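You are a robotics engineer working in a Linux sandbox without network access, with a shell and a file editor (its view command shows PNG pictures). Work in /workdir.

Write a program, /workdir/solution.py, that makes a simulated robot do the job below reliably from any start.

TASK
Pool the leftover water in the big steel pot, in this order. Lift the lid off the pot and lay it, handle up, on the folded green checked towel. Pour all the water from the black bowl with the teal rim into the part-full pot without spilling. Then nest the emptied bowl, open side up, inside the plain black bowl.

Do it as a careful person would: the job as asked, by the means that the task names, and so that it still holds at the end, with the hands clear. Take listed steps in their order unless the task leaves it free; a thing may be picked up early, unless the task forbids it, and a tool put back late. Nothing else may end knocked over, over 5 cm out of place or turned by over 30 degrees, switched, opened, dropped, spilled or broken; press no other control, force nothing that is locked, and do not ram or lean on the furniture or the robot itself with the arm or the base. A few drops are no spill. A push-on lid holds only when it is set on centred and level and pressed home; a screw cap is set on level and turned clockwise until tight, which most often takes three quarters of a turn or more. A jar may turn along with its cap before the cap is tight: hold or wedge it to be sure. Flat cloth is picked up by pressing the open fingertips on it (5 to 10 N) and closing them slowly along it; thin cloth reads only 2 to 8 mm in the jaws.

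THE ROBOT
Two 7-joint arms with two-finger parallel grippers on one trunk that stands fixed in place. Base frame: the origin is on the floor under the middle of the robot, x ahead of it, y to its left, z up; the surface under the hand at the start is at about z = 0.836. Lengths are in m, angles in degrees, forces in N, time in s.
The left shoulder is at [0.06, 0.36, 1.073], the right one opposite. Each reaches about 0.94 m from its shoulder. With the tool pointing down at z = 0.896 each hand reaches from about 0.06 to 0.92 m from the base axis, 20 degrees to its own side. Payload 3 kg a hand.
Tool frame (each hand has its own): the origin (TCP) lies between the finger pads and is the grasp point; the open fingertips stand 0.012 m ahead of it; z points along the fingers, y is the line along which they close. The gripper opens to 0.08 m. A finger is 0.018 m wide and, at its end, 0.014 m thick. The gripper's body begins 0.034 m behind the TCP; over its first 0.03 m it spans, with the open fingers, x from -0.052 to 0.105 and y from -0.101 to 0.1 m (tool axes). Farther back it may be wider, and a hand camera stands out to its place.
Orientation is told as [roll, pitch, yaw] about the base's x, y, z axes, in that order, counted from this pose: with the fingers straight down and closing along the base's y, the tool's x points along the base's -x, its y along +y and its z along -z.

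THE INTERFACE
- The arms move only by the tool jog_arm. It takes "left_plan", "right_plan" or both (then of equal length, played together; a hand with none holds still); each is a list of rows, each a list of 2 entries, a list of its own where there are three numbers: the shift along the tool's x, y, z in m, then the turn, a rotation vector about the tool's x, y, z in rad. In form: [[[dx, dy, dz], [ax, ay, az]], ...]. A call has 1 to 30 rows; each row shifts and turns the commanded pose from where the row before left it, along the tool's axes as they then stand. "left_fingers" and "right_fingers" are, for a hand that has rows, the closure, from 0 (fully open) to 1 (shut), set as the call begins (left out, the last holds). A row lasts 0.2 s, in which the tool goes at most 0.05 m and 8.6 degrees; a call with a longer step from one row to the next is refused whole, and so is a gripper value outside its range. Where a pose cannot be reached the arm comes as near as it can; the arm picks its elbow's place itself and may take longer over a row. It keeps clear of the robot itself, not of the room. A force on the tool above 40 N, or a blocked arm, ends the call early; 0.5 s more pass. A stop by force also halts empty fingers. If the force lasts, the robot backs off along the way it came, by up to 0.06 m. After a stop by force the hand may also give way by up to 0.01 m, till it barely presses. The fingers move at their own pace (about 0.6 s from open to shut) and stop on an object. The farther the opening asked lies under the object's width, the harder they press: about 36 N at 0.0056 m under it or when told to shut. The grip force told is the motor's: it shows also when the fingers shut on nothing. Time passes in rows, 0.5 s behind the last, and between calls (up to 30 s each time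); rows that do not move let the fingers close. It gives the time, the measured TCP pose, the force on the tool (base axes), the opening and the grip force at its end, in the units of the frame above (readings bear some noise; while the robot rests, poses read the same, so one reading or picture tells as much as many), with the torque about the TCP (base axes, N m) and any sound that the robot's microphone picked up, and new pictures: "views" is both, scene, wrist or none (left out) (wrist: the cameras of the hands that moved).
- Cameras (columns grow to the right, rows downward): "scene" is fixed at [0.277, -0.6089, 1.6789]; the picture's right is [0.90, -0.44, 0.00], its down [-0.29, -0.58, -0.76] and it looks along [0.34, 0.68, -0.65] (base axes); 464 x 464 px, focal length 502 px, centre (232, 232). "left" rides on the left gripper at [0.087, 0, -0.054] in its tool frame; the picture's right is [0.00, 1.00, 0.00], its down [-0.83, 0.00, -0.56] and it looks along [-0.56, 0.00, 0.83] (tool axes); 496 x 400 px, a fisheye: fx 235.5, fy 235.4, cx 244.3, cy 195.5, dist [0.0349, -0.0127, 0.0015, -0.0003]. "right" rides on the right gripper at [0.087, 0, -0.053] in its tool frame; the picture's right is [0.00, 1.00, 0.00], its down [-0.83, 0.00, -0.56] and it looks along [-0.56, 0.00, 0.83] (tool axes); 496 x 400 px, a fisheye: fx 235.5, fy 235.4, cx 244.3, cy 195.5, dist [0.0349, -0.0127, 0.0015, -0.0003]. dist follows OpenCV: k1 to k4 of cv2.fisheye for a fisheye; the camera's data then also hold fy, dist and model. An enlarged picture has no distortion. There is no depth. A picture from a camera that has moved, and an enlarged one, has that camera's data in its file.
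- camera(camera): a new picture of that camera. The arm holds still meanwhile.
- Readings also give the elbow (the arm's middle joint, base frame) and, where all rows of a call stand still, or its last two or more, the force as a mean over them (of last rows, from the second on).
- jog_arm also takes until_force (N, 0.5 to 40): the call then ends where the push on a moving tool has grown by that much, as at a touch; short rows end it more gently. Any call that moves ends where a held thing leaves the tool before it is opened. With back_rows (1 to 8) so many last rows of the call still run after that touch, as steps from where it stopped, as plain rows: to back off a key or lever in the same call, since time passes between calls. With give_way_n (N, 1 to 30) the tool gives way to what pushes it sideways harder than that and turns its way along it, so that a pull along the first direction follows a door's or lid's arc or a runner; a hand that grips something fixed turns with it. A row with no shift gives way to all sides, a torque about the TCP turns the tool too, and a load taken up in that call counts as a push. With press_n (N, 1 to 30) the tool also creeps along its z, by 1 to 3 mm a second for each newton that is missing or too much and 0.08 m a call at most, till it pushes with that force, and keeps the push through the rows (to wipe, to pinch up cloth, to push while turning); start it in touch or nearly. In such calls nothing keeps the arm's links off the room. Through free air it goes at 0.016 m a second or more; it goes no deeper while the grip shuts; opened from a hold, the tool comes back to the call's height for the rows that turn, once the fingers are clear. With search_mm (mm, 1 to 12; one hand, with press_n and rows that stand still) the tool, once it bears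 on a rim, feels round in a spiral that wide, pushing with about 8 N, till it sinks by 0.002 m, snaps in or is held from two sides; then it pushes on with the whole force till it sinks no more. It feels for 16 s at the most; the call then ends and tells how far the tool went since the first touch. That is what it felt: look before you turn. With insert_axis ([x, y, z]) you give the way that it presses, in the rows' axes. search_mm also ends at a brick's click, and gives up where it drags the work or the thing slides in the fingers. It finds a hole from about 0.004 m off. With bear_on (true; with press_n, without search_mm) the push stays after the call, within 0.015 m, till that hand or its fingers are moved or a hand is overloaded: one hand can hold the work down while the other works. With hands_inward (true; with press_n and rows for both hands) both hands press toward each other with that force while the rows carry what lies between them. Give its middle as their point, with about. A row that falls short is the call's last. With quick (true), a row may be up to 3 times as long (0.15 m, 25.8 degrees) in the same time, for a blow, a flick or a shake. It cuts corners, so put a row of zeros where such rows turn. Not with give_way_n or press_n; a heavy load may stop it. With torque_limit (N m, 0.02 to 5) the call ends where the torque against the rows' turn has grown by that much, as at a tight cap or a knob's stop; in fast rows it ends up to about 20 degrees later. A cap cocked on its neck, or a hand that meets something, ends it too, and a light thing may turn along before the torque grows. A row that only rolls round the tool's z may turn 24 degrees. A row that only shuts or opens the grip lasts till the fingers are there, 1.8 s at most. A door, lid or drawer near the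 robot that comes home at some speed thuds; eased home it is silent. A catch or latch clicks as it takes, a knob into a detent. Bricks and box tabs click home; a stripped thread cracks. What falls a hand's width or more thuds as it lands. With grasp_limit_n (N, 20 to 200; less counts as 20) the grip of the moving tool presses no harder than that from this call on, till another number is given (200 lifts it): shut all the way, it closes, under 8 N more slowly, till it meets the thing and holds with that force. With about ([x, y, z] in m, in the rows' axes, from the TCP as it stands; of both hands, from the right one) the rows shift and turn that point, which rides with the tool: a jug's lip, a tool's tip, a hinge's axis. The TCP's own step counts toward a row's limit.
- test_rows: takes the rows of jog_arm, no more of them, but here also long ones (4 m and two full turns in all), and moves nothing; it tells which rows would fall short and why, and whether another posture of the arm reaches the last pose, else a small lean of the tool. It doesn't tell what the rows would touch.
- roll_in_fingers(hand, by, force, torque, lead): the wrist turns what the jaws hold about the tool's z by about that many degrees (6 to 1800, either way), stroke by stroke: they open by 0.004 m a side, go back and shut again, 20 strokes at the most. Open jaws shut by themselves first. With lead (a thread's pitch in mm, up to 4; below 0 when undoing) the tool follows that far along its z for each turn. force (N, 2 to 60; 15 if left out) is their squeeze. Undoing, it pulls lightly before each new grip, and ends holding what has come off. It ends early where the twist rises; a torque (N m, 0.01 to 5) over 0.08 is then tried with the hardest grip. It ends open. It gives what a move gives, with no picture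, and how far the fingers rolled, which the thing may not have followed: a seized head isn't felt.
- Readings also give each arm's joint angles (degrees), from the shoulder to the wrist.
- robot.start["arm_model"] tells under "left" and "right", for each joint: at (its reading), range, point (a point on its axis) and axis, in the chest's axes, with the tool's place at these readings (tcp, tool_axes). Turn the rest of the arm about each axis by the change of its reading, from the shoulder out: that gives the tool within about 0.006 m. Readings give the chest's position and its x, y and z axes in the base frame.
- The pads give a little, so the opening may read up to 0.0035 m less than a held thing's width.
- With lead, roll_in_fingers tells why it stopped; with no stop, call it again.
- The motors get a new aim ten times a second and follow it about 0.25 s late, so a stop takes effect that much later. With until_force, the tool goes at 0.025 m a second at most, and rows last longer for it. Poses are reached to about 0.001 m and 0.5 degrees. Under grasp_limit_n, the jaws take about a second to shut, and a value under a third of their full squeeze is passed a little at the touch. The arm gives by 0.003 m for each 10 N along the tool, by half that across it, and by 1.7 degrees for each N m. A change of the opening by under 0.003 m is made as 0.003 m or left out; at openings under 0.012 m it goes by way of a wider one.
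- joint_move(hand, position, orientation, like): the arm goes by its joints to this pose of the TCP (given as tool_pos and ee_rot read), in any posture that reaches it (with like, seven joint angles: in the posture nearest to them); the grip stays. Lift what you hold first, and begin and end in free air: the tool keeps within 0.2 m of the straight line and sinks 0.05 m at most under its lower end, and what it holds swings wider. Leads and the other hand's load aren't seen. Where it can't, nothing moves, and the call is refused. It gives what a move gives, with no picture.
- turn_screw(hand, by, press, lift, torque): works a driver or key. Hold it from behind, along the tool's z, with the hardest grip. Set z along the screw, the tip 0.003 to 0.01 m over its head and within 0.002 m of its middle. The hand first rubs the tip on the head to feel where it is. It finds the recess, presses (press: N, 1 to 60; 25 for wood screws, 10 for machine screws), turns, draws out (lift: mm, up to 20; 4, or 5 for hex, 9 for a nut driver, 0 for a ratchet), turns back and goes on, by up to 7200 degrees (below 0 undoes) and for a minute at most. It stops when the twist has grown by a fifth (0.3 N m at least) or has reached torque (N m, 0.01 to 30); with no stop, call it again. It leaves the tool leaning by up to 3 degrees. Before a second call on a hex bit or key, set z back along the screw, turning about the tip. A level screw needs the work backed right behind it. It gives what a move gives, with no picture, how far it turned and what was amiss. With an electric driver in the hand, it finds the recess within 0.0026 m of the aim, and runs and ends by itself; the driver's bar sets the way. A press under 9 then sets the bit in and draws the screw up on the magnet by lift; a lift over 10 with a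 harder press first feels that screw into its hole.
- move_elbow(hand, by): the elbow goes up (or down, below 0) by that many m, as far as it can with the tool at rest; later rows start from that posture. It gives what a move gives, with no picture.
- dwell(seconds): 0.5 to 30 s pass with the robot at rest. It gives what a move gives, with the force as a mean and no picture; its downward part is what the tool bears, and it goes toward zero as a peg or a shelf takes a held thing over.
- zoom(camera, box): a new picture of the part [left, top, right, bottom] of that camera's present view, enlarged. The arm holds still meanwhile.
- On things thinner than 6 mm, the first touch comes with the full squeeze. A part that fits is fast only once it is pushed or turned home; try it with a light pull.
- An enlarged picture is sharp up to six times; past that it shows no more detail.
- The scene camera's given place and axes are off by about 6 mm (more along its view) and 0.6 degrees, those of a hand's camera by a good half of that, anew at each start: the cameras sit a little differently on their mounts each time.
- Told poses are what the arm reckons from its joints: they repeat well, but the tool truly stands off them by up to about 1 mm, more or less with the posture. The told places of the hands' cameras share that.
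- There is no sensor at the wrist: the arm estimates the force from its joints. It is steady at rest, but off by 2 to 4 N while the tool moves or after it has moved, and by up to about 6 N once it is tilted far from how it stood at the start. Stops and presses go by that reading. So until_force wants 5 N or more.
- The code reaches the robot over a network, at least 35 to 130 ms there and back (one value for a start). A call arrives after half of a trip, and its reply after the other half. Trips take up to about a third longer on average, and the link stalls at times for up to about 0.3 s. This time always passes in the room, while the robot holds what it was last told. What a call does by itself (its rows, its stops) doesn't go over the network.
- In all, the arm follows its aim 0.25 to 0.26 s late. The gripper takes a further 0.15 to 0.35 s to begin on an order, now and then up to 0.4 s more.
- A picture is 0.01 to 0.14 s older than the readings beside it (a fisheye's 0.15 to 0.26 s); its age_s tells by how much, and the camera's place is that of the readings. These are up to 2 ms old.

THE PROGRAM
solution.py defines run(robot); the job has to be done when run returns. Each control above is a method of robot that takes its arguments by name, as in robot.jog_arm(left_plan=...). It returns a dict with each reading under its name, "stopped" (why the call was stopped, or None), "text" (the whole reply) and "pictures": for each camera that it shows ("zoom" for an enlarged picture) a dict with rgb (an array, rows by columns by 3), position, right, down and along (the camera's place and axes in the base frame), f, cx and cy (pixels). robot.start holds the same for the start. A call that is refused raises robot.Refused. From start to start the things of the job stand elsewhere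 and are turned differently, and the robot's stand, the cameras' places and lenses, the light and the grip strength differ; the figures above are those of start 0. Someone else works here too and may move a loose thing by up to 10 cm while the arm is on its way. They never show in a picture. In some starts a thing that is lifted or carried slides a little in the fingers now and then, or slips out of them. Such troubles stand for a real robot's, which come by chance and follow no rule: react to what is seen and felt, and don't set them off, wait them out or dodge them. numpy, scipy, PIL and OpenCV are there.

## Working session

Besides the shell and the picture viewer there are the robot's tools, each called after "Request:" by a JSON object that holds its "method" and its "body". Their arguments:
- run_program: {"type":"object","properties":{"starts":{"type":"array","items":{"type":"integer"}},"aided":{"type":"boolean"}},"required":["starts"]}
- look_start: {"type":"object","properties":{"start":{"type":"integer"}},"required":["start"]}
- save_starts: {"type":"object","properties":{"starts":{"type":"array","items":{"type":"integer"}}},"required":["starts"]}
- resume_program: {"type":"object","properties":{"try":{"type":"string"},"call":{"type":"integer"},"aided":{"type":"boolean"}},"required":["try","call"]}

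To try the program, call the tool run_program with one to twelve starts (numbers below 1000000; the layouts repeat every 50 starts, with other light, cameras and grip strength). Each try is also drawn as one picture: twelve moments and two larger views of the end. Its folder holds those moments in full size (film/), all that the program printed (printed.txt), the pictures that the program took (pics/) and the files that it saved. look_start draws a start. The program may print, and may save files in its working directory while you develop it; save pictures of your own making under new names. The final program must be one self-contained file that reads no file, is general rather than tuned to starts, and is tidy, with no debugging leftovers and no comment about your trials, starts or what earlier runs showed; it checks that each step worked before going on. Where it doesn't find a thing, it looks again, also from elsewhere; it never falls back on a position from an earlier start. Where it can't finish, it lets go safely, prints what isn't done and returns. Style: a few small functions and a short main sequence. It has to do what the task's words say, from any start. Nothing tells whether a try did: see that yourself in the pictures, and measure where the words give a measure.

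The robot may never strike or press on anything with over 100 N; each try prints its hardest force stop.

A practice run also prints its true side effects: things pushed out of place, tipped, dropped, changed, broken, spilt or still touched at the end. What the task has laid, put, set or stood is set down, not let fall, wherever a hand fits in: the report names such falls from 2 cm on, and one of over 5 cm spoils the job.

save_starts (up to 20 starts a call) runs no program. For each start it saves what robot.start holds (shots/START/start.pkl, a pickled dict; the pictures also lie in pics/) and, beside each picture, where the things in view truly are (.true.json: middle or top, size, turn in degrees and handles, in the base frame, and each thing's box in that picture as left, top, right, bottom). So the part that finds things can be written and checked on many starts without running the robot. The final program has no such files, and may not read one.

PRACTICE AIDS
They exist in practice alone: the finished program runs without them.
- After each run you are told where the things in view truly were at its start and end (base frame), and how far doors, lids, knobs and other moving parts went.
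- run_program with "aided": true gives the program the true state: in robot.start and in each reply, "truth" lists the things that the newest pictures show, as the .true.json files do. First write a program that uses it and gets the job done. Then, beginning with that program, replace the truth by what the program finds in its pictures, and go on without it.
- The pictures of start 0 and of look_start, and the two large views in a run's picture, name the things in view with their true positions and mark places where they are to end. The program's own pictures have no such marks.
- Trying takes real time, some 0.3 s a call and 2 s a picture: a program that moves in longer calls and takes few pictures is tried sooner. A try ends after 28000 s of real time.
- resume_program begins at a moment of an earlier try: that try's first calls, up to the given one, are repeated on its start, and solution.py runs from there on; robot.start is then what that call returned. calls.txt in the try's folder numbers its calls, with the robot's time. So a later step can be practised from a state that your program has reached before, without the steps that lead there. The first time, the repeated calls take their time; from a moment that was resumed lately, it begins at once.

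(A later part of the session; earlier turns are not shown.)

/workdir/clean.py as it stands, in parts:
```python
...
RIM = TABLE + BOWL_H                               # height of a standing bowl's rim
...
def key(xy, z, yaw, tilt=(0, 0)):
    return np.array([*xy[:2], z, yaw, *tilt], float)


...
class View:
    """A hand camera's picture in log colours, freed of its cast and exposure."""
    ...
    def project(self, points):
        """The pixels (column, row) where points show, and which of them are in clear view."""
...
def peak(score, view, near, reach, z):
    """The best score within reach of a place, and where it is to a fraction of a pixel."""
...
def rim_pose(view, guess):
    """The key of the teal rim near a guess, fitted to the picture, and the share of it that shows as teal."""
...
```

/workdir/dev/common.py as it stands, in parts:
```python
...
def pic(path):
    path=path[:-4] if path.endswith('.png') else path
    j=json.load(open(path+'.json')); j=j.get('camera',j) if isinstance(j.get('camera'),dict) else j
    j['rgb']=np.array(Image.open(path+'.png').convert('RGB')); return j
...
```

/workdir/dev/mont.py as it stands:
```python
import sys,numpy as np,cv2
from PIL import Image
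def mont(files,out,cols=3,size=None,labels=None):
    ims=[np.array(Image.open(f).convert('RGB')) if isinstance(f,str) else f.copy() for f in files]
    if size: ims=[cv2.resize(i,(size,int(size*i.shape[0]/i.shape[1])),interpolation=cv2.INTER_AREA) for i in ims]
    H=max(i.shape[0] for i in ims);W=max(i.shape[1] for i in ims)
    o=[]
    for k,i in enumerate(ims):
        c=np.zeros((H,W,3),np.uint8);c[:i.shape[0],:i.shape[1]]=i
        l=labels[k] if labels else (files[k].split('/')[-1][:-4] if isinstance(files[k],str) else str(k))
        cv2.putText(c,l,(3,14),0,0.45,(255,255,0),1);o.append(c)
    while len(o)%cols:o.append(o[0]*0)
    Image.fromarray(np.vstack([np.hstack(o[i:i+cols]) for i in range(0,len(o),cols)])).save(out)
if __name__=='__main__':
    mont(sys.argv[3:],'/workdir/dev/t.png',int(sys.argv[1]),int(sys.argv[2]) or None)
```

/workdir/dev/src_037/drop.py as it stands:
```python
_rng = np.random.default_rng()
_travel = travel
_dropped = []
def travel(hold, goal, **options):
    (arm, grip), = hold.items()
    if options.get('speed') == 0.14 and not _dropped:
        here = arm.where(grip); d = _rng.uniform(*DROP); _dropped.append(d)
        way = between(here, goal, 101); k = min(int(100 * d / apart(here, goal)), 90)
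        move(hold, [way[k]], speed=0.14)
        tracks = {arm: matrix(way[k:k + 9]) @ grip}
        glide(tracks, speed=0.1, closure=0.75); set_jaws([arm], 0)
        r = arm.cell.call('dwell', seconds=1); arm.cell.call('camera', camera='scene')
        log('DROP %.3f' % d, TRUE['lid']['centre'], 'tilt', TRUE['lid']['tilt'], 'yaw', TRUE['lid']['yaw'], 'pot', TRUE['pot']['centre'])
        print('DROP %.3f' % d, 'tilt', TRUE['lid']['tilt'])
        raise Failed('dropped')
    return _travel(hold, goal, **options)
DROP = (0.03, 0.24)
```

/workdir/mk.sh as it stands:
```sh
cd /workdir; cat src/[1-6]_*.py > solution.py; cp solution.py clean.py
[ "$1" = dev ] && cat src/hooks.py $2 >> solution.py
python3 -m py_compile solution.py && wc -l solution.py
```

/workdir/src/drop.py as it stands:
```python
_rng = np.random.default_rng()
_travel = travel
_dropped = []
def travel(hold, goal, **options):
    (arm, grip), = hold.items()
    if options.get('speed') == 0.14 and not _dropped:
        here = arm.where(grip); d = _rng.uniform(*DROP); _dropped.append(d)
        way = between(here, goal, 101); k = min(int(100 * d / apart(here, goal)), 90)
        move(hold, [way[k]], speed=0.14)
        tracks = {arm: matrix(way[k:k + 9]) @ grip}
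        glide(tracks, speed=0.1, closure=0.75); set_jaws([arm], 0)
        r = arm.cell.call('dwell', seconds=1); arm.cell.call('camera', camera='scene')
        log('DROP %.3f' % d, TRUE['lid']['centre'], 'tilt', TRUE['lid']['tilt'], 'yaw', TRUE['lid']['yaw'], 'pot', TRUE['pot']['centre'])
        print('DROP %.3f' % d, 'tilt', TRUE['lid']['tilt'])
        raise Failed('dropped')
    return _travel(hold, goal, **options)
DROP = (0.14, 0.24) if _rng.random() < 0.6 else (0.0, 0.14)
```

Request:
{"method": "run_program", "body": {"starts": [190,191,192,193,194,195,196,197,198,199,200,201]}}

```text
start 190: the program ran to its end; ended at 181 s after 72 calls; force stops 0; side effects: none; picture: runs/045_start190/film.png
truly, at the start (base frame, m): pot lid middle [0.562, -0.118, 1.026], turned -130.0 degrees; folded tea towel middle [0.632, 0.224, 0.844], turned -174.0 degrees; plastic bowl middle [0.345, 0.2, 0.869], turned -174.0 degrees; stock pot middle [0.562, -0.118, 0.942], turned -82.0 degrees; black bowl top [0.414, 0.483, 0.84], turned -99.0 degrees
truly, at the end (base frame, m): pot lid middle [0.635, 0.221, 0.87], turned -15.0 degrees; plastic bowl middle [0.415, 0.481, 0.883], turned -108.0 degrees; stock pot middle [0.562, -0.118, 0.942], turned -82.0 degrees; black bowl top [0.415, 0.478, 0.84], turned -98.0 degrees; plastic bowl middle [0.415, 0.478, 0.869], turned -98.0 degrees

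start 191: the program ran to its end; ended at 189 s after 72 calls; force stops 0; side effects: none; picture: runs/045_start191/film.png
truly, at the start (base frame, m): pot lid middle [0.562, -0.168, 1.026], turned -130.0 degrees; folded tea towel middle [0.625, 0.336, 0.844], turned 13.0 degrees; plastic bowl middle [0.297, -0.095, 0.869], turned -170.0 degrees; stock pot middle [0.562, -0.168, 0.942], turned -82.0 degrees; black bowl top [0.358, 0.28, 0.84], turned 100.0 degrees
truly, at the end (base frame, m): pot lid middle [0.63, 0.337, 0.87], turned 15.0 degrees; folded tea towel middle [0.626, 0.334, 0.844], turned 13.0 degrees; plastic bowl middle [0.352, 0.275, 0.882], turned 175.0 degrees; stock pot middle [0.562, -0.168, 0.942], turned -82.0 degrees; black bowl top [0.35, 0.274, 0.84], turned 101.0 degrees

start 192: the program ran to its end; ended at 185 s after 70 calls; force stops 0; side effects: none; picture: runs/045_start192/film.png
truly, at the start (base frame, m): pot lid middle [0.562, -0.118, 1.026], turned -130.0 degrees; folded tea towel middle [0.571, 0.219, 0.844], turned 158.0 degrees; plastic bowl middle [0.32, 0.08, 0.869], turned -90.0 degrees; stock pot middle [0.562, -0.118, 0.942], turned -82.0 degrees; black bowl top [0.333, 0.3, 0.84], turned -137.0 degrees
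truly, at the end (base frame, m): pot lid middle [0.566, 0.222, 0.87], turned -15.0 degrees; plastic bowl middle [0.333, 0.303, 0.879], turned -116.0 degrees; stock pot middle [0.562, -0.118, 0.942], turned -82.0 degrees; black bowl top [0.331, 0.303, 0.84], turned -139.0 degrees

start 193: the program ran to its end; ended at 189 s after 71 calls; force stops 0; side effects: none; picture: runs/045_start193/film.png
truly, at the start (base frame, m): pot lid middle [0.612, -0.168, 1.026], turned -130.0 degrees; folded tea towel middle [0.611, 0.413, 0.844], turned -112.0 degrees; plastic bowl middle [0.346, 0.081, 0.869], turned 87.0 degrees; stock pot middle [0.612, -0.168, 0.942], turned -82.0 degrees; black bowl top [0.355, 0.317, 0.84], turned -25.0 degrees
truly, at the end (base frame, m): pot lid middle [0.616, 0.401, 0.87], turned 30.0 degrees; plastic bowl middle [0.353, 0.322, 0.878], turned 19.0 degrees; stock pot middle [0.612, -0.168, 0.942], turned -82.0 degrees; black bowl top [0.352, 0.323, 0.84], turned -26.0 degrees; plastic bowl middle [0.352, 0.323, 0.869], turned -26.0 degrees

start 194: the program ran to its end; ended at 188 s after 75 calls; force stops 0; side effects: none; picture: runs/045_start194/film.png
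truly, at the start (base frame, m): pot lid middle [0.597, -0.269, 1.026], turned -175.0 degrees; folded tea towel middle [0.851, 0.018, 0.844], turned -50.0 degrees; plastic bowl middle [0.612, 0.122, 0.869], turned 59.0 degrees; stock pot middle [0.597, -0.269, 0.942], turned -127.0 degrees; black bowl top [0.839, 0.34, 0.84], turned 31.0 degrees
truly, at the end (base frame, m): pot lid middle [0.842, 0.019, 0.87], turned 165.0 degrees; plastic bowl middle [0.842, 0.337, 0.879], turned 162.0 degrees; stock pot middle [0.597, -0.269, 0.942], turned -127.0 degrees; black bowl top [0.843, 0.336, 0.84], turned 27.0 degrees

start 195: the program ran to its end; ended at 189 s after 73 calls; force stops 0; side effects: none; picture: runs/045_start195/film.png
truly, at the start (base frame, m): pot lid middle [0.562, -0.118, 1.026], turned -130.0 degrees; folded tea towel middle [0.536, 0.234, 0.844], turned -18.0 degrees; plastic bowl middle [0.288, -0.087, 0.869], turned -83.0 degrees; stock pot middle [0.562, -0.118, 0.942], turned -82.0 degrees; black bowl top [0.292, 0.279, 0.84], turned -149.0 degrees
truly, at the end (base frame, m): pot lid middle [0.542, 0.237, 0.87], turned 15.0 degrees; plastic bowl middle [0.287, 0.276, 0.882], turned -161.0 degrees; stock pot middle [0.562, -0.118, 0.942], turned -82.0 degrees; black bowl top [0.285, 0.277, 0.84], turned -148.0 degrees

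start 196: the program ran to its end; ended at 176 s after 69 calls; force stops 0; side effects: none; picture: runs/045_start196/film.png
truly, at the start (base frame, m): pot lid middle [0.526, -0.339, 1.026], turned -175.0 degrees; folded tea towel middle [0.829, -0.042, 0.844], turned -135.0 degrees; plastic bowl middle [0.49, 0.028, 0.869], turned 135.0 degrees; stock pot middle [0.526, -0.339, 0.942], turned -127.0 degrees; black bowl top [0.705, 0.233, 0.84], turned 37.0 degrees
truly, at the end (base frame, m): pot lid middle [0.823, -0.047, 0.87], turned 161.0 degrees; plastic bowl middle [0.707, 0.233, 0.88], turned 86.0 degrees; stock pot middle [0.526, -0.339, 0.942], turned -127.0 degrees; black bowl top [0.708, 0.231, 0.84], turned 41.0 degrees

start 197: the program ran to its end; ended at 195 s after 74 calls; force stops 0; side effects: none; picture: runs/045_start197/film.png
truly, at the start (base frame, m): pot lid middle [0.562, -0.218, 1.026], turned -130.0 degrees; folded tea towel middle [0.531, 0.083, 0.844], turned 54.0 degrees; plastic bowl middle [0.296, -0.206, 0.869], turned 0.0 degrees; stock pot middle [0.562, -0.218, 0.942], turned -82.0 degrees; black bowl top [0.283, 0.203, 0.84], turned -78.0 degrees
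truly, at the end (base frame, m): pot lid middle [0.524, 0.086, 0.87], turned -120.0 degrees; plastic bowl middle [0.281, 0.21, 0.877], turned -171.0 degrees; stock pot middle [0.562, -0.218, 0.942], turned -82.0 degrees; black bowl top [0.281, 0.21, 0.84], turned -81.0 degrees; rag bag middle [0.62, 0.72, 0.962], turned -70.0 degrees

start 198: the program ran to its end; ended at 191 s after 71 calls; force stops 0; side effects: none; picture: runs/045_start198/film.png
truly, at the start (base frame, m): pot lid middle [0.612, -0.168, 1.026], turned -130.0 degrees; folded tea towel middle [0.655, 0.253, 0.844], turned -110.0 degrees; plastic bowl middle [0.37, 0.03, 0.869], turned -90.0 degrees; stock pot middle [0.612, -0.168, 0.942], turned -82.0 degrees; black bowl top [0.404, 0.492, 0.84], turned 64.0 degrees
truly, at the end (base frame, m): pot lid middle [0.661, 0.25, 0.87], turned 30.0 degrees; plastic bowl middle [0.409, 0.486, 0.877], turned 1.0 degrees; stock pot middle [0.612, -0.168, 0.942], turned -82.0 degrees; black bowl top [0.409, 0.486, 0.84], turned 68.0 degrees; plastic bowl middle [0.409, 0.486, 0.869], turned 68.0 degrees

start 199: the program ran to its end; ended at 190 s after 72 calls; force stops 0; side effects: none; picture: runs/045_start199/film.png
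truly, at the start (base frame, m): pot lid middle [0.562, -0.068, 1.026], turned -130.0 degrees; folded tea towel middle [0.565, 0.5, 0.844], turned 67.0 degrees; plastic bowl middle [0.289, -0.021, 0.869], turned 67.0 degrees; stock pot middle [0.562, -0.068, 0.942], turned -82.0 degrees; black bowl top [0.307, 0.579, 0.84], turned -74.0 degrees
truly, at the end (base frame, m): pot lid middle [0.555, 0.495, 0.87], turned 15.0 degrees; plastic bowl middle [0.312, 0.574, 0.877], turned 112.0 degrees; stock pot middle [0.562, -0.068, 0.942], turned -82.0 degrees; black bowl top [0.312, 0.573, 0.84], turned -68.0 degrees; plastic bowl middle [0.312, 0.573, 0.869], turned -68.0 degrees

start 200: the program ran to its end; ended at 184 s after 72 calls; force stops 0; side effects: none; picture: runs/045_start200/film.png
truly, at the start (base frame, m): pot lid middle [0.612, -0.068, 1.026], turned -130.0 degrees; folded tea towel middle [0.613, 0.269, 0.844], turned 51.0 degrees; plastic bowl middle [0.363, 0.285, 0.869], turned 5.0 degrees; stock pot middle [0.612, -0.068, 0.942], turned -82.0 degrees; black bowl top [0.493, 0.526, 0.84], turned -26.0 degrees; plastic bowl middle [0.493, 0.526, 0.869], turned -26.0 degrees
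truly, at the end (base frame, m): pot lid middle [0.607, 0.267, 0.87], turned -15.0 degrees; plastic bowl middle [0.496, 0.526, 0.878], turned 88.0 degrees; stock pot middle [0.612, -0.068, 0.942], turned -82.0 degrees; black bowl top [0.496, 0.526, 0.84], turned -24.0 degrees; plastic bowl middle [0.496, 0.526, 0.869], turned -24.0 degrees

start 201: the program ran to its end; ended at 188 s after 70 calls; force stops 0; side effects: none; picture: runs/045_start201/film.png
truly, at the start (base frame, m): pot lid middle [0.562, -0.168, 1.026], turned -130.0 degrees; folded tea towel middle [0.63, 0.141, 0.844], turned 169.0 degrees; plastic bowl middle [0.282, 0.092, 0.869], turned 94.0 degrees; stock pot middle [0.562, -0.168, 0.942], turned -82.0 degrees; black bowl top [0.314, 0.329, 0.84], turned 166.0 degrees
truly, at the end (base frame, m): pot lid middle [0.627, 0.138, 0.87], turned 0.0 degrees; plastic bowl middle [0.314, 0.332, 0.882], turned 81.0 degrees; stock pot middle [0.562, -0.168, 0.942], turned -82.0 degrees; black bowl top [0.31, 0.332, 0.84], turned 167.0 degrees; plastic bowl middle [0.31, 0.332, 0.869], turned 167.0 degrees
```

```bash
cd /workdir && cmp solution.py dev/final_045.py && cat runs/045_start*/printed.txt | head; cat > dev/t_end.py <<'EOF'
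import sys, glob, re
sys.path.insert(0,'/workdir'); sys.path.insert(0,'/workdir/dev')
from clean import *
from common import pic
from mont import mont
ims, labs = [], []
for d in sorted(glob.glob(f'/workdir/runs/{sys.argv[1]}_start*'), key=lambda s: int(s.split('start')[-1])):
    f = sorted(glob.glob(d + '/pics/*t.png'))[-1]; p = pic(f)
    p = {k: np.array(v) if isinstance(v, list) else v for k, v in p.items()}
    v = View(p); c = p['position'] + p['along'] * (RIM - p['position'][2]) / p['along'][2]
    _, xy = peak(score_teal, v, c, 0.12, RIM + 0.01)
    k, s = rim_pose(v, key(xy, RIM + 0.01, 0)); u = v.project(k[:3])[0].astype(int)
    ims.append(cv2.resize(p['rgb'][u[1]-55:u[1]+55, u[0]-65:u[0]+65], None, fx=2.3, fy=2.3, interpolation=cv2.INTER_CUBIC)); labs.append('%s t%.0f' % (d.split('_')[-1], np.hypot(*k[4:])))
mont(ims, '/workdir/dev/t.png', 6, None, labs)
EOF
python3 dev/t_end.py 045
```

```text
(no output)
```

View /workdir/dev/t.png

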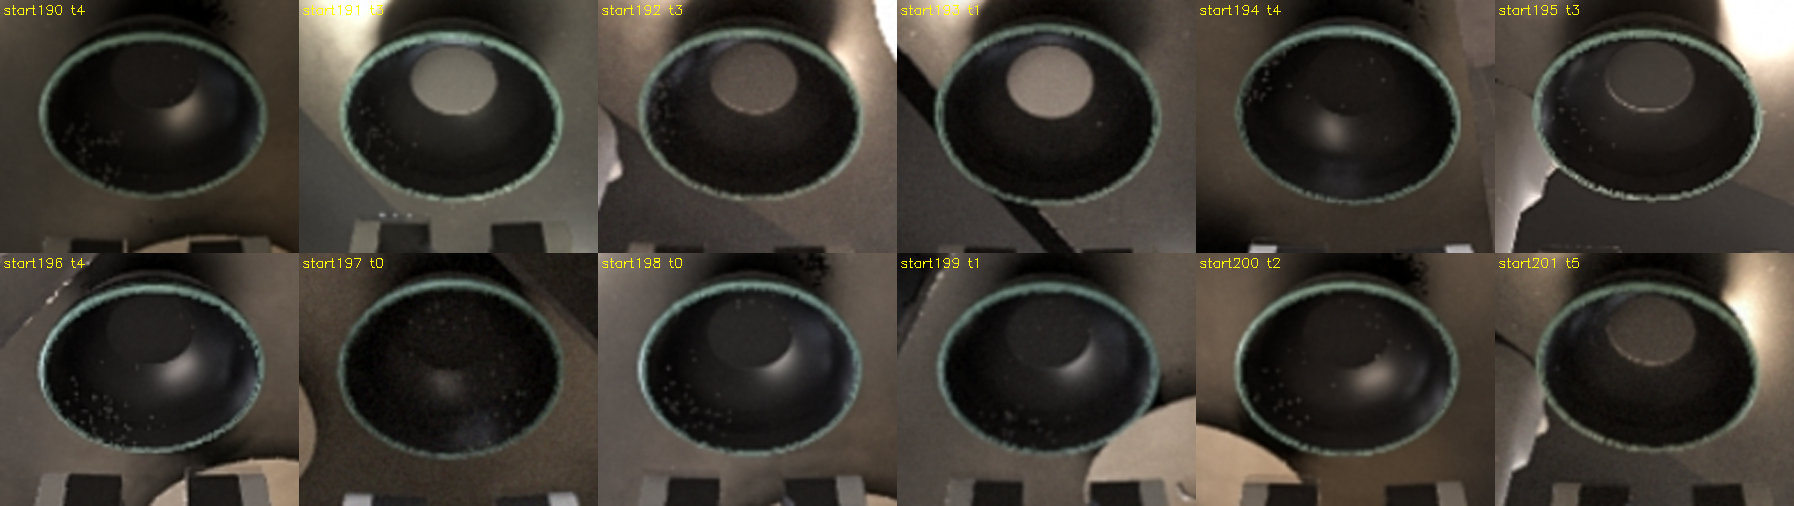

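Request:
{"method": "run_program", "body": {"starts": [202,203,204,205,206,207,208,209,210,211,212,213]}}

```text
start 202: the program ran to its end; ended at 179 s after 70 calls; force stops 0; side effects: none; picture: runs/046_start202/film.png
truly, at the start (base frame, m): pot lid middle [0.562, -0.118, 1.026], turned -130.0 degrees; folded tea towel middle [0.708, 0.282, 0.844], turned -10.0 degrees; plastic bowl middle [0.351, 0.182, 0.869], turned 79.0 degrees; stock pot middle [0.562, -0.118, 0.942], turned -82.0 degrees; black bowl top [0.471, 0.512, 0.84], turned 19.0 degrees
truly, at the end (base frame, m): pot lid middle [0.663, 0.282, 0.87], turned -15.0 degrees; plastic bowl middle [0.475, 0.509, 0.877], turned 158.0 degrees; stock pot middle [0.562, -0.118, 0.942], turned -82.0 degrees; black bowl top [0.475, 0.509, 0.84], turned 23.0 degrees; plastic bowl middle [0.475, 0.509, 0.869], turned 23.0 degrees

start 203: the program ran to its end; ended at 178 s after 71 calls; force stops 0; side effects: none; picture: runs/046_start203/film.png
truly, at the start (base frame, m): pot lid middle [0.562, -0.068, 1.026], turned -130.0 degrees; folded tea towel middle [0.61, 0.267, 0.844], turned -18.0 degrees; plastic bowl middle [0.29, 0.015, 0.869], turned -21.0 degrees; stock pot middle [0.562, -0.068, 0.942], turned -82.0 degrees; black bowl top [0.519, 0.499, 0.84], turned 16.0 degrees
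truly, at the end (base frame, m): pot lid middle [0.608, 0.263, 0.87], turned -15.0 degrees; plastic bowl middle [0.521, 0.497, 0.881], turned 33.0 degrees; stock pot middle [0.562, -0.068, 0.942], turned -82.0 degrees; black bowl top [0.521, 0.494, 0.84], turned 14.0 degrees; plastic bowl middle [0.521, 0.494, 0.869], turned 14.0 degrees

start 204: the program ran to its end; ended at 186 s after 72 calls; force stops 0; side effects: none; picture: runs/046_start204/film.png
truly, at the start (base frame, m): pot lid middle [0.562, -0.118, 1.026], turned -130.0 degrees; folded tea towel middle [0.617, 0.443, 0.844], turned 126.0 degrees; plastic bowl middle [0.43, 0.201, 0.869], turned -128.0 degrees; stock pot middle [0.562, -0.118, 0.942], turned -82.0 degrees; black bowl top [0.305, 0.46, 0.84], turned 42.0 degrees; plastic bowl middle [0.305, 0.46, 0.869], turned 42.0 degrees
truly, at the end (base frame, m): pot lid middle [0.614, 0.443, 0.87], turned 0.0 degrees; plastic bowl middle [0.3, 0.455, 0.877], turned -135.0 degrees; stock pot middle [0.562, -0.118, 0.942], turned -82.0 degrees; black bowl top [0.3, 0.455, 0.84], turned 45.0 degrees; plastic bowl middle [0.3, 0.455, 0.869], turned 45.0 degrees

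start 205: the program ran to its end; ended at 206 s after 79 calls; force stops 0; side effects: none; picture: runs/046_start205/film.png
truly, at the start (base frame, m): pot lid middle [0.562, -0.218, 1.026], turned -130.0 degrees; folded tea towel middle [0.595, 0.162, 0.844], turned 48.0 degrees; plastic bowl middle [0.281, -0.097, 0.869], turned -95.0 degrees; stock pot middle [0.562, -0.218, 0.942], turned -82.0 degrees; black bowl top [0.297, 0.228, 0.84], turned -37.0 degrees
truly, at the end (base frame, m): pot lid middle [0.59, 0.161, 0.87], turned -120.0 degrees; plastic bowl middle [0.296, 0.23, 0.881], turned 50.0 degrees; stock pot middle [0.562, -0.218, 0.942], turned -82.0 degrees; black bowl top [0.293, 0.232, 0.84], turned -40.0 degrees

start 206: the program ran to its end; ended at 183 s after 71 calls; force stops 0; side effects: none; picture: runs/046_start206/film.png
truly, at the start (base frame, m): pot lid middle [0.612, -0.068, 1.026], turned -130.0 degrees; folded tea towel middle [0.741, 0.286, 0.844], turned 40.0 degrees; plastic bowl middle [0.329, 0.062, 0.869], turned -79.0 degrees; stock pot middle [0.612, -0.068, 0.942], turned -82.0 degrees; black bowl top [0.346, 0.428, 0.84], turned 49.0 degrees
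truly, at the end (base frame, m): pot lid middle [0.709, 0.284, 0.87], turned -15.0 degrees; plastic bowl middle [0.348, 0.426, 0.883], turned -24.0 degrees; stock pot middle [0.612, -0.068, 0.942], turned -82.0 degrees; black bowl top [0.345, 0.422, 0.84], turned 49.0 degrees; plastic bowl middle [0.345, 0.422, 0.869], turned 49.0 degrees

start 207: the program ran to its end; ended at 194 s after 75 calls; force stops 0; side effects: none; picture: runs/046_start207/film.png
truly, at the start (base frame, m): pot lid middle [0.562, -0.068, 1.026], turned -130.0 degrees; folded tea towel middle [0.598, 0.41, 0.844], turned 173.0 degrees; plastic bowl middle [0.287, 0.017, 0.869], turned 116.0 degrees; stock pot middle [0.562, -0.068, 0.942], turned -82.0 degrees; black bowl top [0.29, 0.384, 0.84], turned 58.0 degrees
truly, at the end (base frame, m): pot lid middle [0.611, 0.421, 0.87], turned 0.0 degrees; folded tea towel middle [0.598, 0.41, 0.844], turned 173.0 degrees; plastic bowl middle [0.288, 0.384, 0.883], turned 90.0 degrees; stock pot middle [0.562, -0.068, 0.942], turned -82.0 degrees; black bowl top [0.286, 0.383, 0.84], turned 58.0 degrees; plastic bowl middle [0.286, 0.383, 0.869], turned 58.0 degrees

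start 208: the program ran to its end; ended at 180 s after 71 calls; force stops 0; side effects: none; picture: runs/046_start208/film.png
truly, at the start (base frame, m): pot lid middle [0.562, -0.118, 1.026], turned -130.0 degrees; folded tea towel middle [0.671, 0.339, 0.844], turned -1.0 degrees; plastic bowl middle [0.305, 0.282, 0.869], turned -98.0 degrees; stock pot middle [0.562, -0.118, 0.942], turned -82.0 degrees; black bowl top [0.369, 0.538, 0.84], turned -8.0 degrees; plastic bowl middle [0.369, 0.538, 0.869], turned -8.0 degrees
truly, at the end (base frame, m): pot lid middle [0.661, 0.346, 0.87], turned -15.0 degrees; plastic bowl middle [0.37, 0.541, 0.883], turned -19.0 degrees; stock pot middle [0.562, -0.118, 0.942], turned -82.0 degrees; black bowl top [0.37, 0.538, 0.84], turned -9.0 degrees; plastic bowl middle [0.37, 0.538, 0.869], turned -9.0 degrees

start 209: the program ran to its end; ended at 177 s after 70 calls; force stops 0; side effects: none; picture: runs/046_start209/film.png
truly, at the start (base frame, m): pot lid middle [0.562, -0.068, 1.026], turned -130.0 degrees; folded tea towel middle [0.651, 0.365, 0.844], turned -74.0 degrees; plastic bowl middle [0.297, 0.146, 0.869], turned 87.0 degrees; stock pot middle [0.562, -0.068, 0.942], turned -82.0 degrees; black bowl top [0.357, 0.361, 0.84], turned -29.0 degrees
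truly, at the end (base frame, m): pot lid middle [0.651, 0.362, 0.87], turned 0.0 degrees; plastic bowl middle [0.354, 0.355, 0.879], turned 109.0 degrees; stock pot middle [0.562, -0.068, 0.942], turned -82.0 degrees; black bowl top [0.353, 0.354, 0.84], turned -25.0 degrees; plastic bowl middle [0.353, 0.354, 0.869], turned -25.0 degrees

start 210: the program ran to its end; ended at 182 s after 71 calls; force stops 0; side effects: none; picture: runs/046_start210/film.png
truly, at the start (base frame, m): pot lid middle [0.562, -0.068, 1.026], turned -130.0 degrees; folded tea towel middle [0.703, 0.346, 0.844], turned 31.0 degrees; plastic bowl middle [0.344, 0.255, 0.869], turned 7.0 degrees; stock pot middle [0.562, -0.068, 0.942], turned -82.0 degrees; black bowl top [0.404, 0.527, 0.84], turned -36.0 degrees; plastic bowl middle [0.404, 0.527, 0.869], turned -36.0 degrees
truly, at the end (base frame, m): pot lid middle [0.665, 0.34, 0.87], turned 0.0 degrees; plastic bowl middle [0.411, 0.524, 0.883], turned 90.0 degrees; stock pot middle [0.562, -0.068, 0.942], turned -82.0 degrees; black bowl top [0.413, 0.521, 0.84], turned -34.0 degrees; plastic bowl middle [0.413, 0.521, 0.869], turned -34.0 degrees

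start 211: the program ran to its end; ended at 174 s after 69 calls; force stops 0; side effects: none; picture: runs/046_start211/film.png
truly, at the start (base frame, m): pot lid middle [0.597, -0.269, 1.026], turned -175.0 degrees; folded tea towel middle [0.878, 0.016, 0.844], turned 64.0 degrees; plastic bowl middle [0.499, -0.015, 0.869], turned 136.0 degrees; stock pot middle [0.597, -0.269, 0.942], turned -127.0 degrees; black bowl top [0.725, 0.244, 0.84], turned -52.0 degrees
truly, at the end (base frame, m): pot lid middle [0.861, 0.037, 0.87], turned 176.0 degrees; plastic bowl middle [0.728, 0.242, 0.878], turned -117.0 degrees; stock pot middle [0.597, -0.269, 0.942], turned -127.0 degrees; black bowl top [0.729, 0.241, 0.84], turned -49.0 degrees

start 212: the program ran to its end; ended at 188 s after 71 calls; force stops 0; side effects: none; picture: runs/046_start212/film.png
truly, at the start (base frame, m): pot lid middle [0.612, -0.168, 1.026], turned -130.0 degrees; folded tea towel middle [0.748, 0.292, 0.844], turned 0.0 degrees; plastic bowl middle [0.347, 0.068, 0.869], turned 94.0 degrees; stock pot middle [0.612, -0.168, 0.942], turned -82.0 degrees; black bowl top [0.368, 0.312, 0.84], turned -105.0 degrees; plastic bowl middle [0.368, 0.312, 0.869], turned -105.0 degrees
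truly, at the end (base frame, m): pot lid middle [0.718, 0.289, 0.87], turned 30.0 degrees; plastic bowl middle [0.368, 0.305, 0.877], turned 146.0 degrees; stock pot middle [0.612, -0.168, 0.942], turned -82.0 degrees; black bowl top [0.369, 0.305, 0.84], turned -101.0 degrees

start 213: the program ran to its end; ended at 190 s after 72 calls; force stops 0; side effects: none; picture: runs/046_start213/film.png
truly, at the start (base frame, m): pot lid middle [0.612, -0.168, 1.026], turned -130.0 degrees; folded tea towel middle [0.715, 0.357, 0.844], turned -22.0 degrees; plastic bowl middle [0.32, -0.015, 0.869], turned -88.0 degrees; stock pot middle [0.612, -0.168, 0.942], turned -82.0 degrees; black bowl top [0.325, 0.385, 0.84], turned -80.0 degrees
truly, at the end (base frame, m): pot lid middle [0.709, 0.355, 0.87], turned 31.0 degrees; plastic bowl middle [0.318, 0.382, 0.877], turned -123.0 degrees; stock pot middle [0.612, -0.168, 0.942], turned -82.0 degrees; black bowl top [0.318, 0.382, 0.84], turned -78.0 degrees; plastic bowl middle [0.318, 0.382, 0.869], turned -78.0 degrees
```

Request:
{"method": "run_program", "body": {"starts": [214,215,216,217,218,219,220,221,222,223,224,225]}}

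```text
start 214: the program ran to its end; ended at 185 s after 71 calls; force stops 0; side effects: none; picture: runs/047_start214/film.png
truly, at the start (base frame, m): pot lid middle [0.562, -0.168, 1.026], turned -130.0 degrees; folded tea towel middle [0.658, 0.391, 0.844], turned 61.0 degrees; plastic bowl middle [0.287, 0.12, 0.869], turned -157.0 degrees; stock pot middle [0.562, -0.168, 0.942], turned -82.0 degrees; black bowl top [0.357, 0.363, 0.84], turned 49.0 degrees
truly, at the end (base frame, m): pot lid middle [0.657, 0.392, 0.87], turned 0.0 degrees; plastic bowl middle [0.358, 0.362, 0.878], turned -128.0 degrees; stock pot middle [0.562, -0.168, 0.942], turned -82.0 degrees; black bowl top [0.358, 0.362, 0.84], turned 52.0 degrees; plastic bowl middle [0.358, 0.362, 0.869], turned 52.0 degrees

start 215: the program ran to its end; ended at 185 s after 71 calls; force stops 0; side effects: none; picture: runs/047_start215/film.png
truly, at the start (base frame, m): pot lid middle [0.562, -0.118, 1.026], turned -130.0 degrees; folded tea towel middle [0.543, 0.445, 0.844], turned -17.0 degrees; plastic bowl middle [0.405, 0.195, 0.869], turned -130.0 degrees; stock pot middle [0.562, -0.118, 0.942], turned -82.0 degrees; black bowl top [0.315, 0.5, 0.84], turned 12.0 degrees
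truly, at the end (base frame, m): pot lid middle [0.544, 0.451, 0.87], turned 15.0 degrees; folded tea towel middle [0.543, 0.445, 0.844], turned -17.0 degrees; plastic bowl middle [0.311, 0.503, 0.877], turned -147.0 degrees; stock pot middle [0.562, -0.118, 0.942], turned -82.0 degrees; black bowl top [0.311, 0.503, 0.84], turned 11.0 degrees; plastic bowl middle [0.311, 0.503, 0.869], turned 11.0 degrees

start 216: the program ran to its end; ended at 187 s after 71 calls; force stops 0; side effects: none; picture: runs/047_start216/film.png
truly, at the start (base frame, m): pot lid middle [0.562, -0.068, 1.026], turned -130.0 degrees; folded tea towel middle [0.7, 0.377, 0.844], turned -38.0 degrees; plastic bowl middle [0.365, 0.258, 0.869], turned -159.0 degrees; stock pot middle [0.562, -0.068, 0.942], turned -82.0 degrees; black bowl top [0.345, 0.596, 0.84], turned -40.0 degrees
truly, at the end (base frame, m): pot lid middle [0.662, 0.378, 0.87], turned 0.0 degrees; folded tea towel middle [0.7, 0.377, 0.844], turned -38.0 degrees; plastic bowl middle [0.35, 0.595, 0.877], turned -81.0 degrees; stock pot middle [0.562, -0.068, 0.942], turned -82.0 degrees; black bowl top [0.35, 0.595, 0.84], turned -36.0 degrees; plastic bowl middle [0.35, 0.595, 0.869], turned -36.0 degrees

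start 217: the program ran to its end; ended at 184 s after 71 calls; force stops 0; side effects: none; picture: runs/047_start217/film.png
truly, at the start (base frame, m): pot lid middle [0.612, -0.118, 1.026], turned -130.0 degrees; folded tea towel middle [0.615, 0.312, 0.844], turned -64.0 degrees; plastic bowl middle [0.357, -0.065, 0.869], turned -82.0 degrees; stock pot middle [0.612, -0.118, 0.942], turned -82.0 degrees; black bowl top [0.33, 0.467, 0.84], turned 108.0 degrees
truly, at the end (base frame, m): pot lid middle [0.619, 0.313, 0.87], turned -15.0 degrees; plastic bowl middle [0.331, 0.464, 0.882], turned -71.0 degrees; stock pot middle [0.612, -0.118, 0.942], turned -82.0 degrees; black bowl top [0.329, 0.458, 0.84], turned 109.0 degrees; plastic bowl middle [0.329, 0.458, 0.869], turned 109.0 degrees

start 218: the program ran to its end; ended at 187 s after 72 calls; force stops 0; side effects: none; picture: runs/047_start218/film.png
truly, at the start (base frame, m): pot lid middle [0.562, -0.068, 1.026], turned -130.0 degrees; folded tea towel middle [0.674, 0.349, 0.844], turned 84.0 degrees; plastic bowl middle [0.291, 0.081, 0.869], turned 13.0 degrees; stock pot middle [0.562, -0.068, 0.942], turned -82.0 degrees; black bowl top [0.412, 0.318, 0.84], turned -35.0 degrees
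truly, at the end (base frame, m): pot lid middle [0.671, 0.346, 0.87], turned 0.0 degrees; plastic bowl middle [0.414, 0.312, 0.878], turned 60.0 degrees; stock pot middle [0.562, -0.068, 0.942], turned -82.0 degrees; black bowl top [0.413, 0.311, 0.84], turned -31.0 degrees; plastic bowl middle [0.413, 0.311, 0.869], turned -31.0 degrees

start 219: the program ran to its end; ended at 247 s after 97 calls; force stops 0; side effects: none; picture: runs/047_start219/film.png
truly, at the start (base frame, m): pot lid middle [0.562, -0.168, 1.026], turned -130.0 degrees; folded tea towel middle [0.599, 0.137, 0.844], turned 103.0 degrees; plastic bowl middle [0.299, 0.134, 0.869], turned 4.0 degrees; stock pot middle [0.562, -0.168, 0.942], turned -82.0 degrees; black bowl top [0.444, 0.402, 0.84], turned -111.0 degrees; plastic bowl middle [0.444, 0.402, 0.869], turned -111.0 degrees
truly, at the end (base frame, m): pot lid middle [0.589, 0.135, 0.87], turned -105.0 degrees; plastic bowl middle [0.449, 0.397, 0.882], turned 57.0 degrees; stock pot middle [0.562, -0.168, 0.942], turned -82.0 degrees; black bowl top [0.449, 0.395, 0.84], turned -110.0 degrees; plastic bowl middle [0.449, 0.395, 0.869], turned -110.0 degrees
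Setback: what was held has left the fingers

start 220: the program ran to its end; ended at 193 s after 71 calls; force stops 0; side effects: none; picture: runs/047_start220/film.png
truly, at the start (base frame, m): pot lid middle [0.562, -0.168, 1.026], turned -130.0 degrees; folded tea towel middle [0.664, 0.388, 0.844], turned -13.0 degrees; plastic bowl middle [0.341, 0.196, 0.869], turned -77.0 degrees; stock pot middle [0.562, -0.168, 0.942], turned -82.0 degrees; black bowl top [0.357, 0.468, 0.84], turned 41.0 degrees; plastic bowl middle [0.357, 0.468, 0.869], turned 41.0 degrees
truly, at the end (base frame, m): pot lid middle [0.661, 0.38, 0.87], turned 30.0 degrees; plastic bowl middle [0.358, 0.467, 0.882], turned -11.0 degrees; stock pot middle [0.562, -0.168, 0.942], turned -82.0 degrees; black bowl top [0.357, 0.464, 0.84], turned 41.0 degrees; plastic bowl middle [0.357, 0.464, 0.869], turned 41.0 degrees

start 221: the program ran to its end; ended at 185 s after 71 calls; force stops 0; side effects: none; picture: runs/047_start221/film.png
truly, at the start (base frame, m): pot lid middle [0.562, -0.118, 1.026], turned -130.0 degrees; folded tea towel middle [0.688, 0.407, 0.844], turned 43.0 degrees; plastic bowl middle [0.32, 0.08, 0.869], turned -90.0 degrees; stock pot middle [0.562, -0.118, 0.942], turned -82.0 degrees; black bowl top [0.375, 0.467, 0.84], turned -158.0 degrees
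truly, at the end (base frame, m): pot lid middle [0.668, 0.414, 0.87], turned 30.0 degrees; plastic bowl middle [0.375, 0.461, 0.877], turned -24.0 degrees; stock pot middle [0.562, -0.118, 0.942], turned -82.0 degrees; black bowl top [0.375, 0.461, 0.84], turned -159.0 degrees; plastic bowl middle [0.375, 0.461, 0.869], turned -159.0 degrees

start 222: the program ran to its end; ended at 192 s after 70 calls; force stops 0; side effects: none; picture: runs/047_start222/film.png
truly, at the start (base frame, m): pot lid middle [0.562, -0.218, 1.026], turned -130.0 degrees; folded tea towel middle [0.525, 0.184, 0.844], turned -22.0 degrees; plastic bowl middle [0.287, 0.068, 0.869], turned -99.0 degrees; stock pot middle [0.562, -0.218, 0.942], turned -82.0 degrees; black bowl top [0.324, 0.285, 0.84], turned 91.0 degrees
truly, at the end (base frame, m): pot lid middle [0.526, 0.181, 0.87], turned -120.0 degrees; plastic bowl middle [0.319, 0.281, 0.877], turned -65.0 degrees; stock pot middle [0.562, -0.218, 0.942], turned -82.0 degrees; black bowl top [0.319, 0.281, 0.84], turned 93.0 degrees; rag bag middle [0.62, 0.72, 0.962], turned -70.0 degrees

start 223: the program ran to its end; ended at 188 s after 71 calls; force stops 0; side effects: none; picture: runs/047_start223/film.png
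truly, at the start (base frame, m): pot lid middle [0.562, -0.118, 1.026], turned -130.0 degrees; folded tea towel middle [0.571, 0.448, 0.844], turned 93.0 degrees; plastic bowl middle [0.3, 0.124, 0.869], turned -170.0 degrees; stock pot middle [0.562, -0.118, 0.942], turned -82.0 degrees; black bowl top [0.292, 0.545, 0.84], turned -22.0 degrees
truly, at the end (base frame, m): pot lid middle [0.569, 0.448, 0.87], turned 0.0 degrees; plastic bowl middle [0.292, 0.543, 0.878], turned -115.0 degrees; stock pot middle [0.562, -0.118, 0.942], turned -82.0 degrees; black bowl top [0.292, 0.542, 0.84], turned -25.0 degrees; plastic bowl middle [0.292, 0.542, 0.869], turned -25.0 degrees

start 224: the program ran to its end; ended at 192 s after 73 calls; force stops 0; side effects: none; picture: runs/047_start224/film.png
truly, at the start (base frame, m): pot lid middle [0.562, -0.168, 1.026], turned -130.0 degrees; folded tea towel middle [0.658, 0.234, 0.844], turned -1.0 degrees; plastic bowl middle [0.31, -0.102, 0.869], turned 89.0 degrees; stock pot middle [0.562, -0.168, 0.942], turned -82.0 degrees; black bowl top [0.291, 0.24, 0.84], turned -150.0 degrees; plastic bowl middle [0.291, 0.24, 0.869], turned -150.0 degrees
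truly, at the end (base frame, m): pot lid middle [0.662, 0.233, 0.87], turned 15.0 degrees; plastic bowl middle [0.287, 0.243, 0.88], turned -12.0 degrees; stock pot middle [0.562, -0.168, 0.942], turned -82.0 degrees; black bowl top [0.284, 0.246, 0.84], turned -147.0 degrees

start 225: the program ran to its end; ended at 198 s after 72 calls; force stops 0; side effects: none; picture: runs/047_start225/film.png
truly, at the start (base frame, m): pot lid middle [0.562, -0.318, 1.026], turned -130.0 degrees; folded tea towel middle [0.699, 0.171, 0.844], turned -79.0 degrees; plastic bowl middle [0.32, -0.12, 0.869], turned -90.0 degrees; stock pot middle [0.562, -0.318, 0.942], turned -82.0 degrees; black bowl top [0.293, 0.154, 0.84], turned 7.0 degrees
truly, at the end (base frame, m): pot lid middle [0.675, 0.182, 0.87], turned -107.0 degrees; folded tea towel middle [0.702, 0.169, 0.844], turned -79.0 degrees; plastic bowl middle [0.29, 0.15, 0.878], turned -85.0 degrees; stock pot middle [0.562, -0.318, 0.942], turned -82.0 degrees; black bowl top [0.289, 0.15, 0.84], turned 5.0 degrees; rag bag middle [0.62, 0.62, 0.962], turned -70.0 degrees; black tub middle [0.62, 0.62, 0.915], turned -90.0 degrees
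```

```bash
cd /workdir && python3 dev/t_end.py '04[67]' && python3 -c "
from PIL import Image
a=Image.open('dev/t.png'); a=a.resize((a.width*2//3,a.height*2//3)); a.save('dev/t.png')
import glob,sys; sys.path.insert(0,'dev')
from mont import mont
mont(sorted(glob.glob('runs/047_start219/pics/*t.png'))[6:15],'dev/t2.png',5,280)
"; sed -n 12,24p runs/047_start219/calls.txt | tr '\n' ';'
```

```text
12 40.8 s jog_arm;13 44.2 s jog_arm;14 45.6 s jog_arm;15 47.2 s jog_arm;16 48.2 s jog_arm;17 54.6 s jog_arm;18 55.7 s jog_arm;19 57.3 s jog_arm;20 57.4 s camera;21 57.5 s camera;22 58.6 s jog_arm;23 60.9 s jog_arm;24 61.0 s camera;
```

View /workdir/dev/t.png

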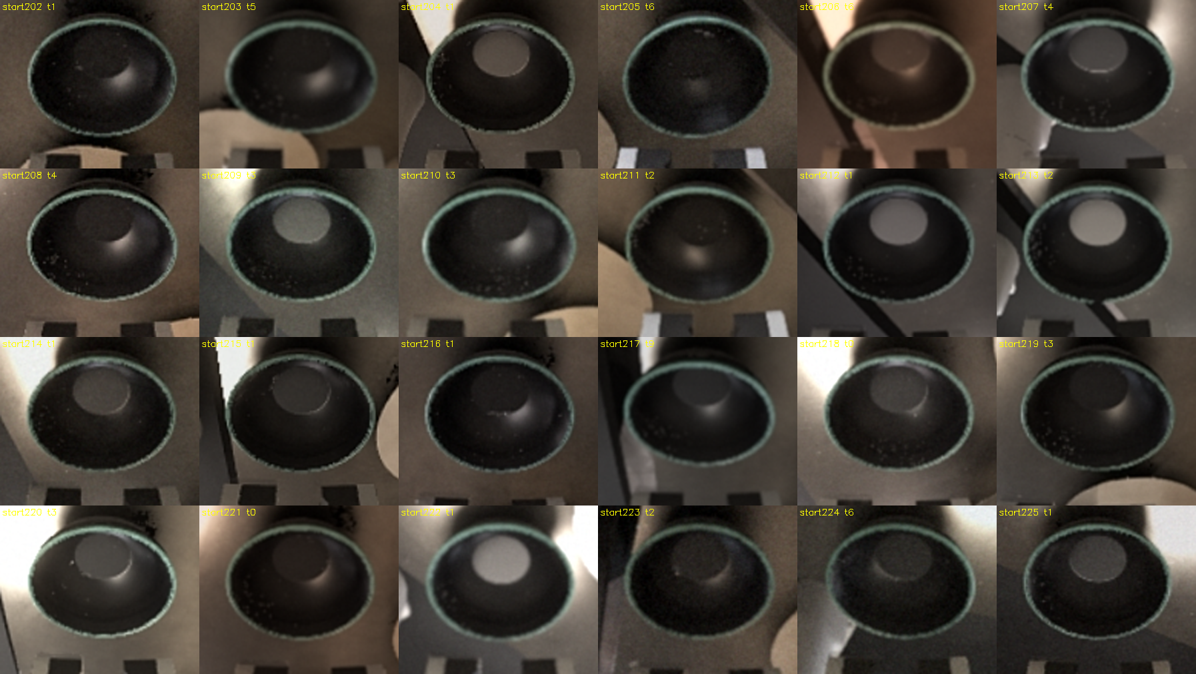

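View /workdir/dev/t2.png

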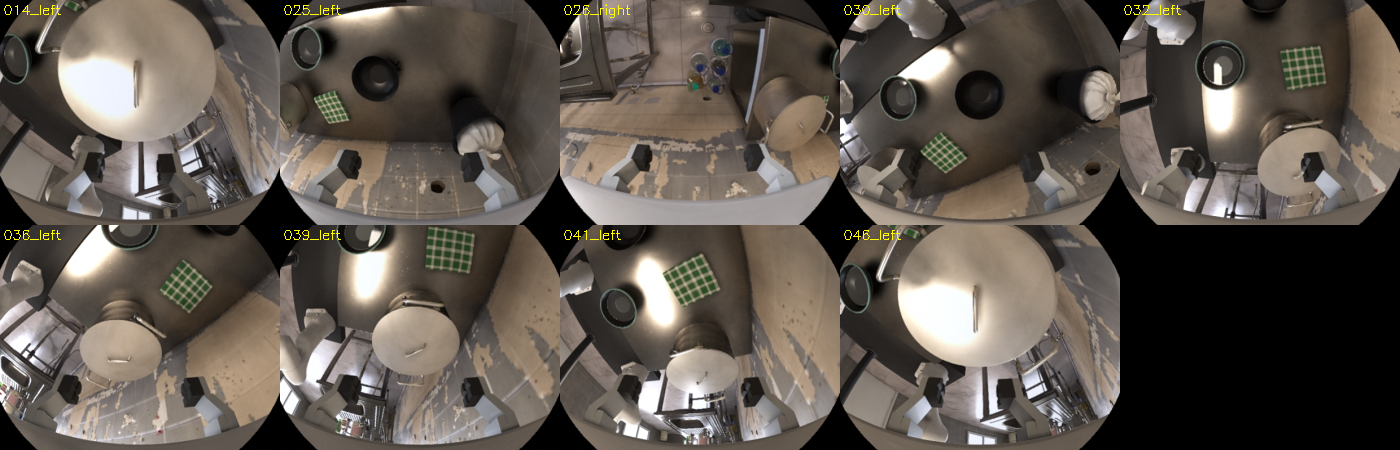

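```bash
cd /workdir && sed -i 's/^DROP = .*/DROP = (0.15, 0.22) if _rng.random() < 0.65 else (0.0, 0.15)/' src/drop.py && bash mk.sh dev src/drop.py
```

```text
1173 solution.py
```

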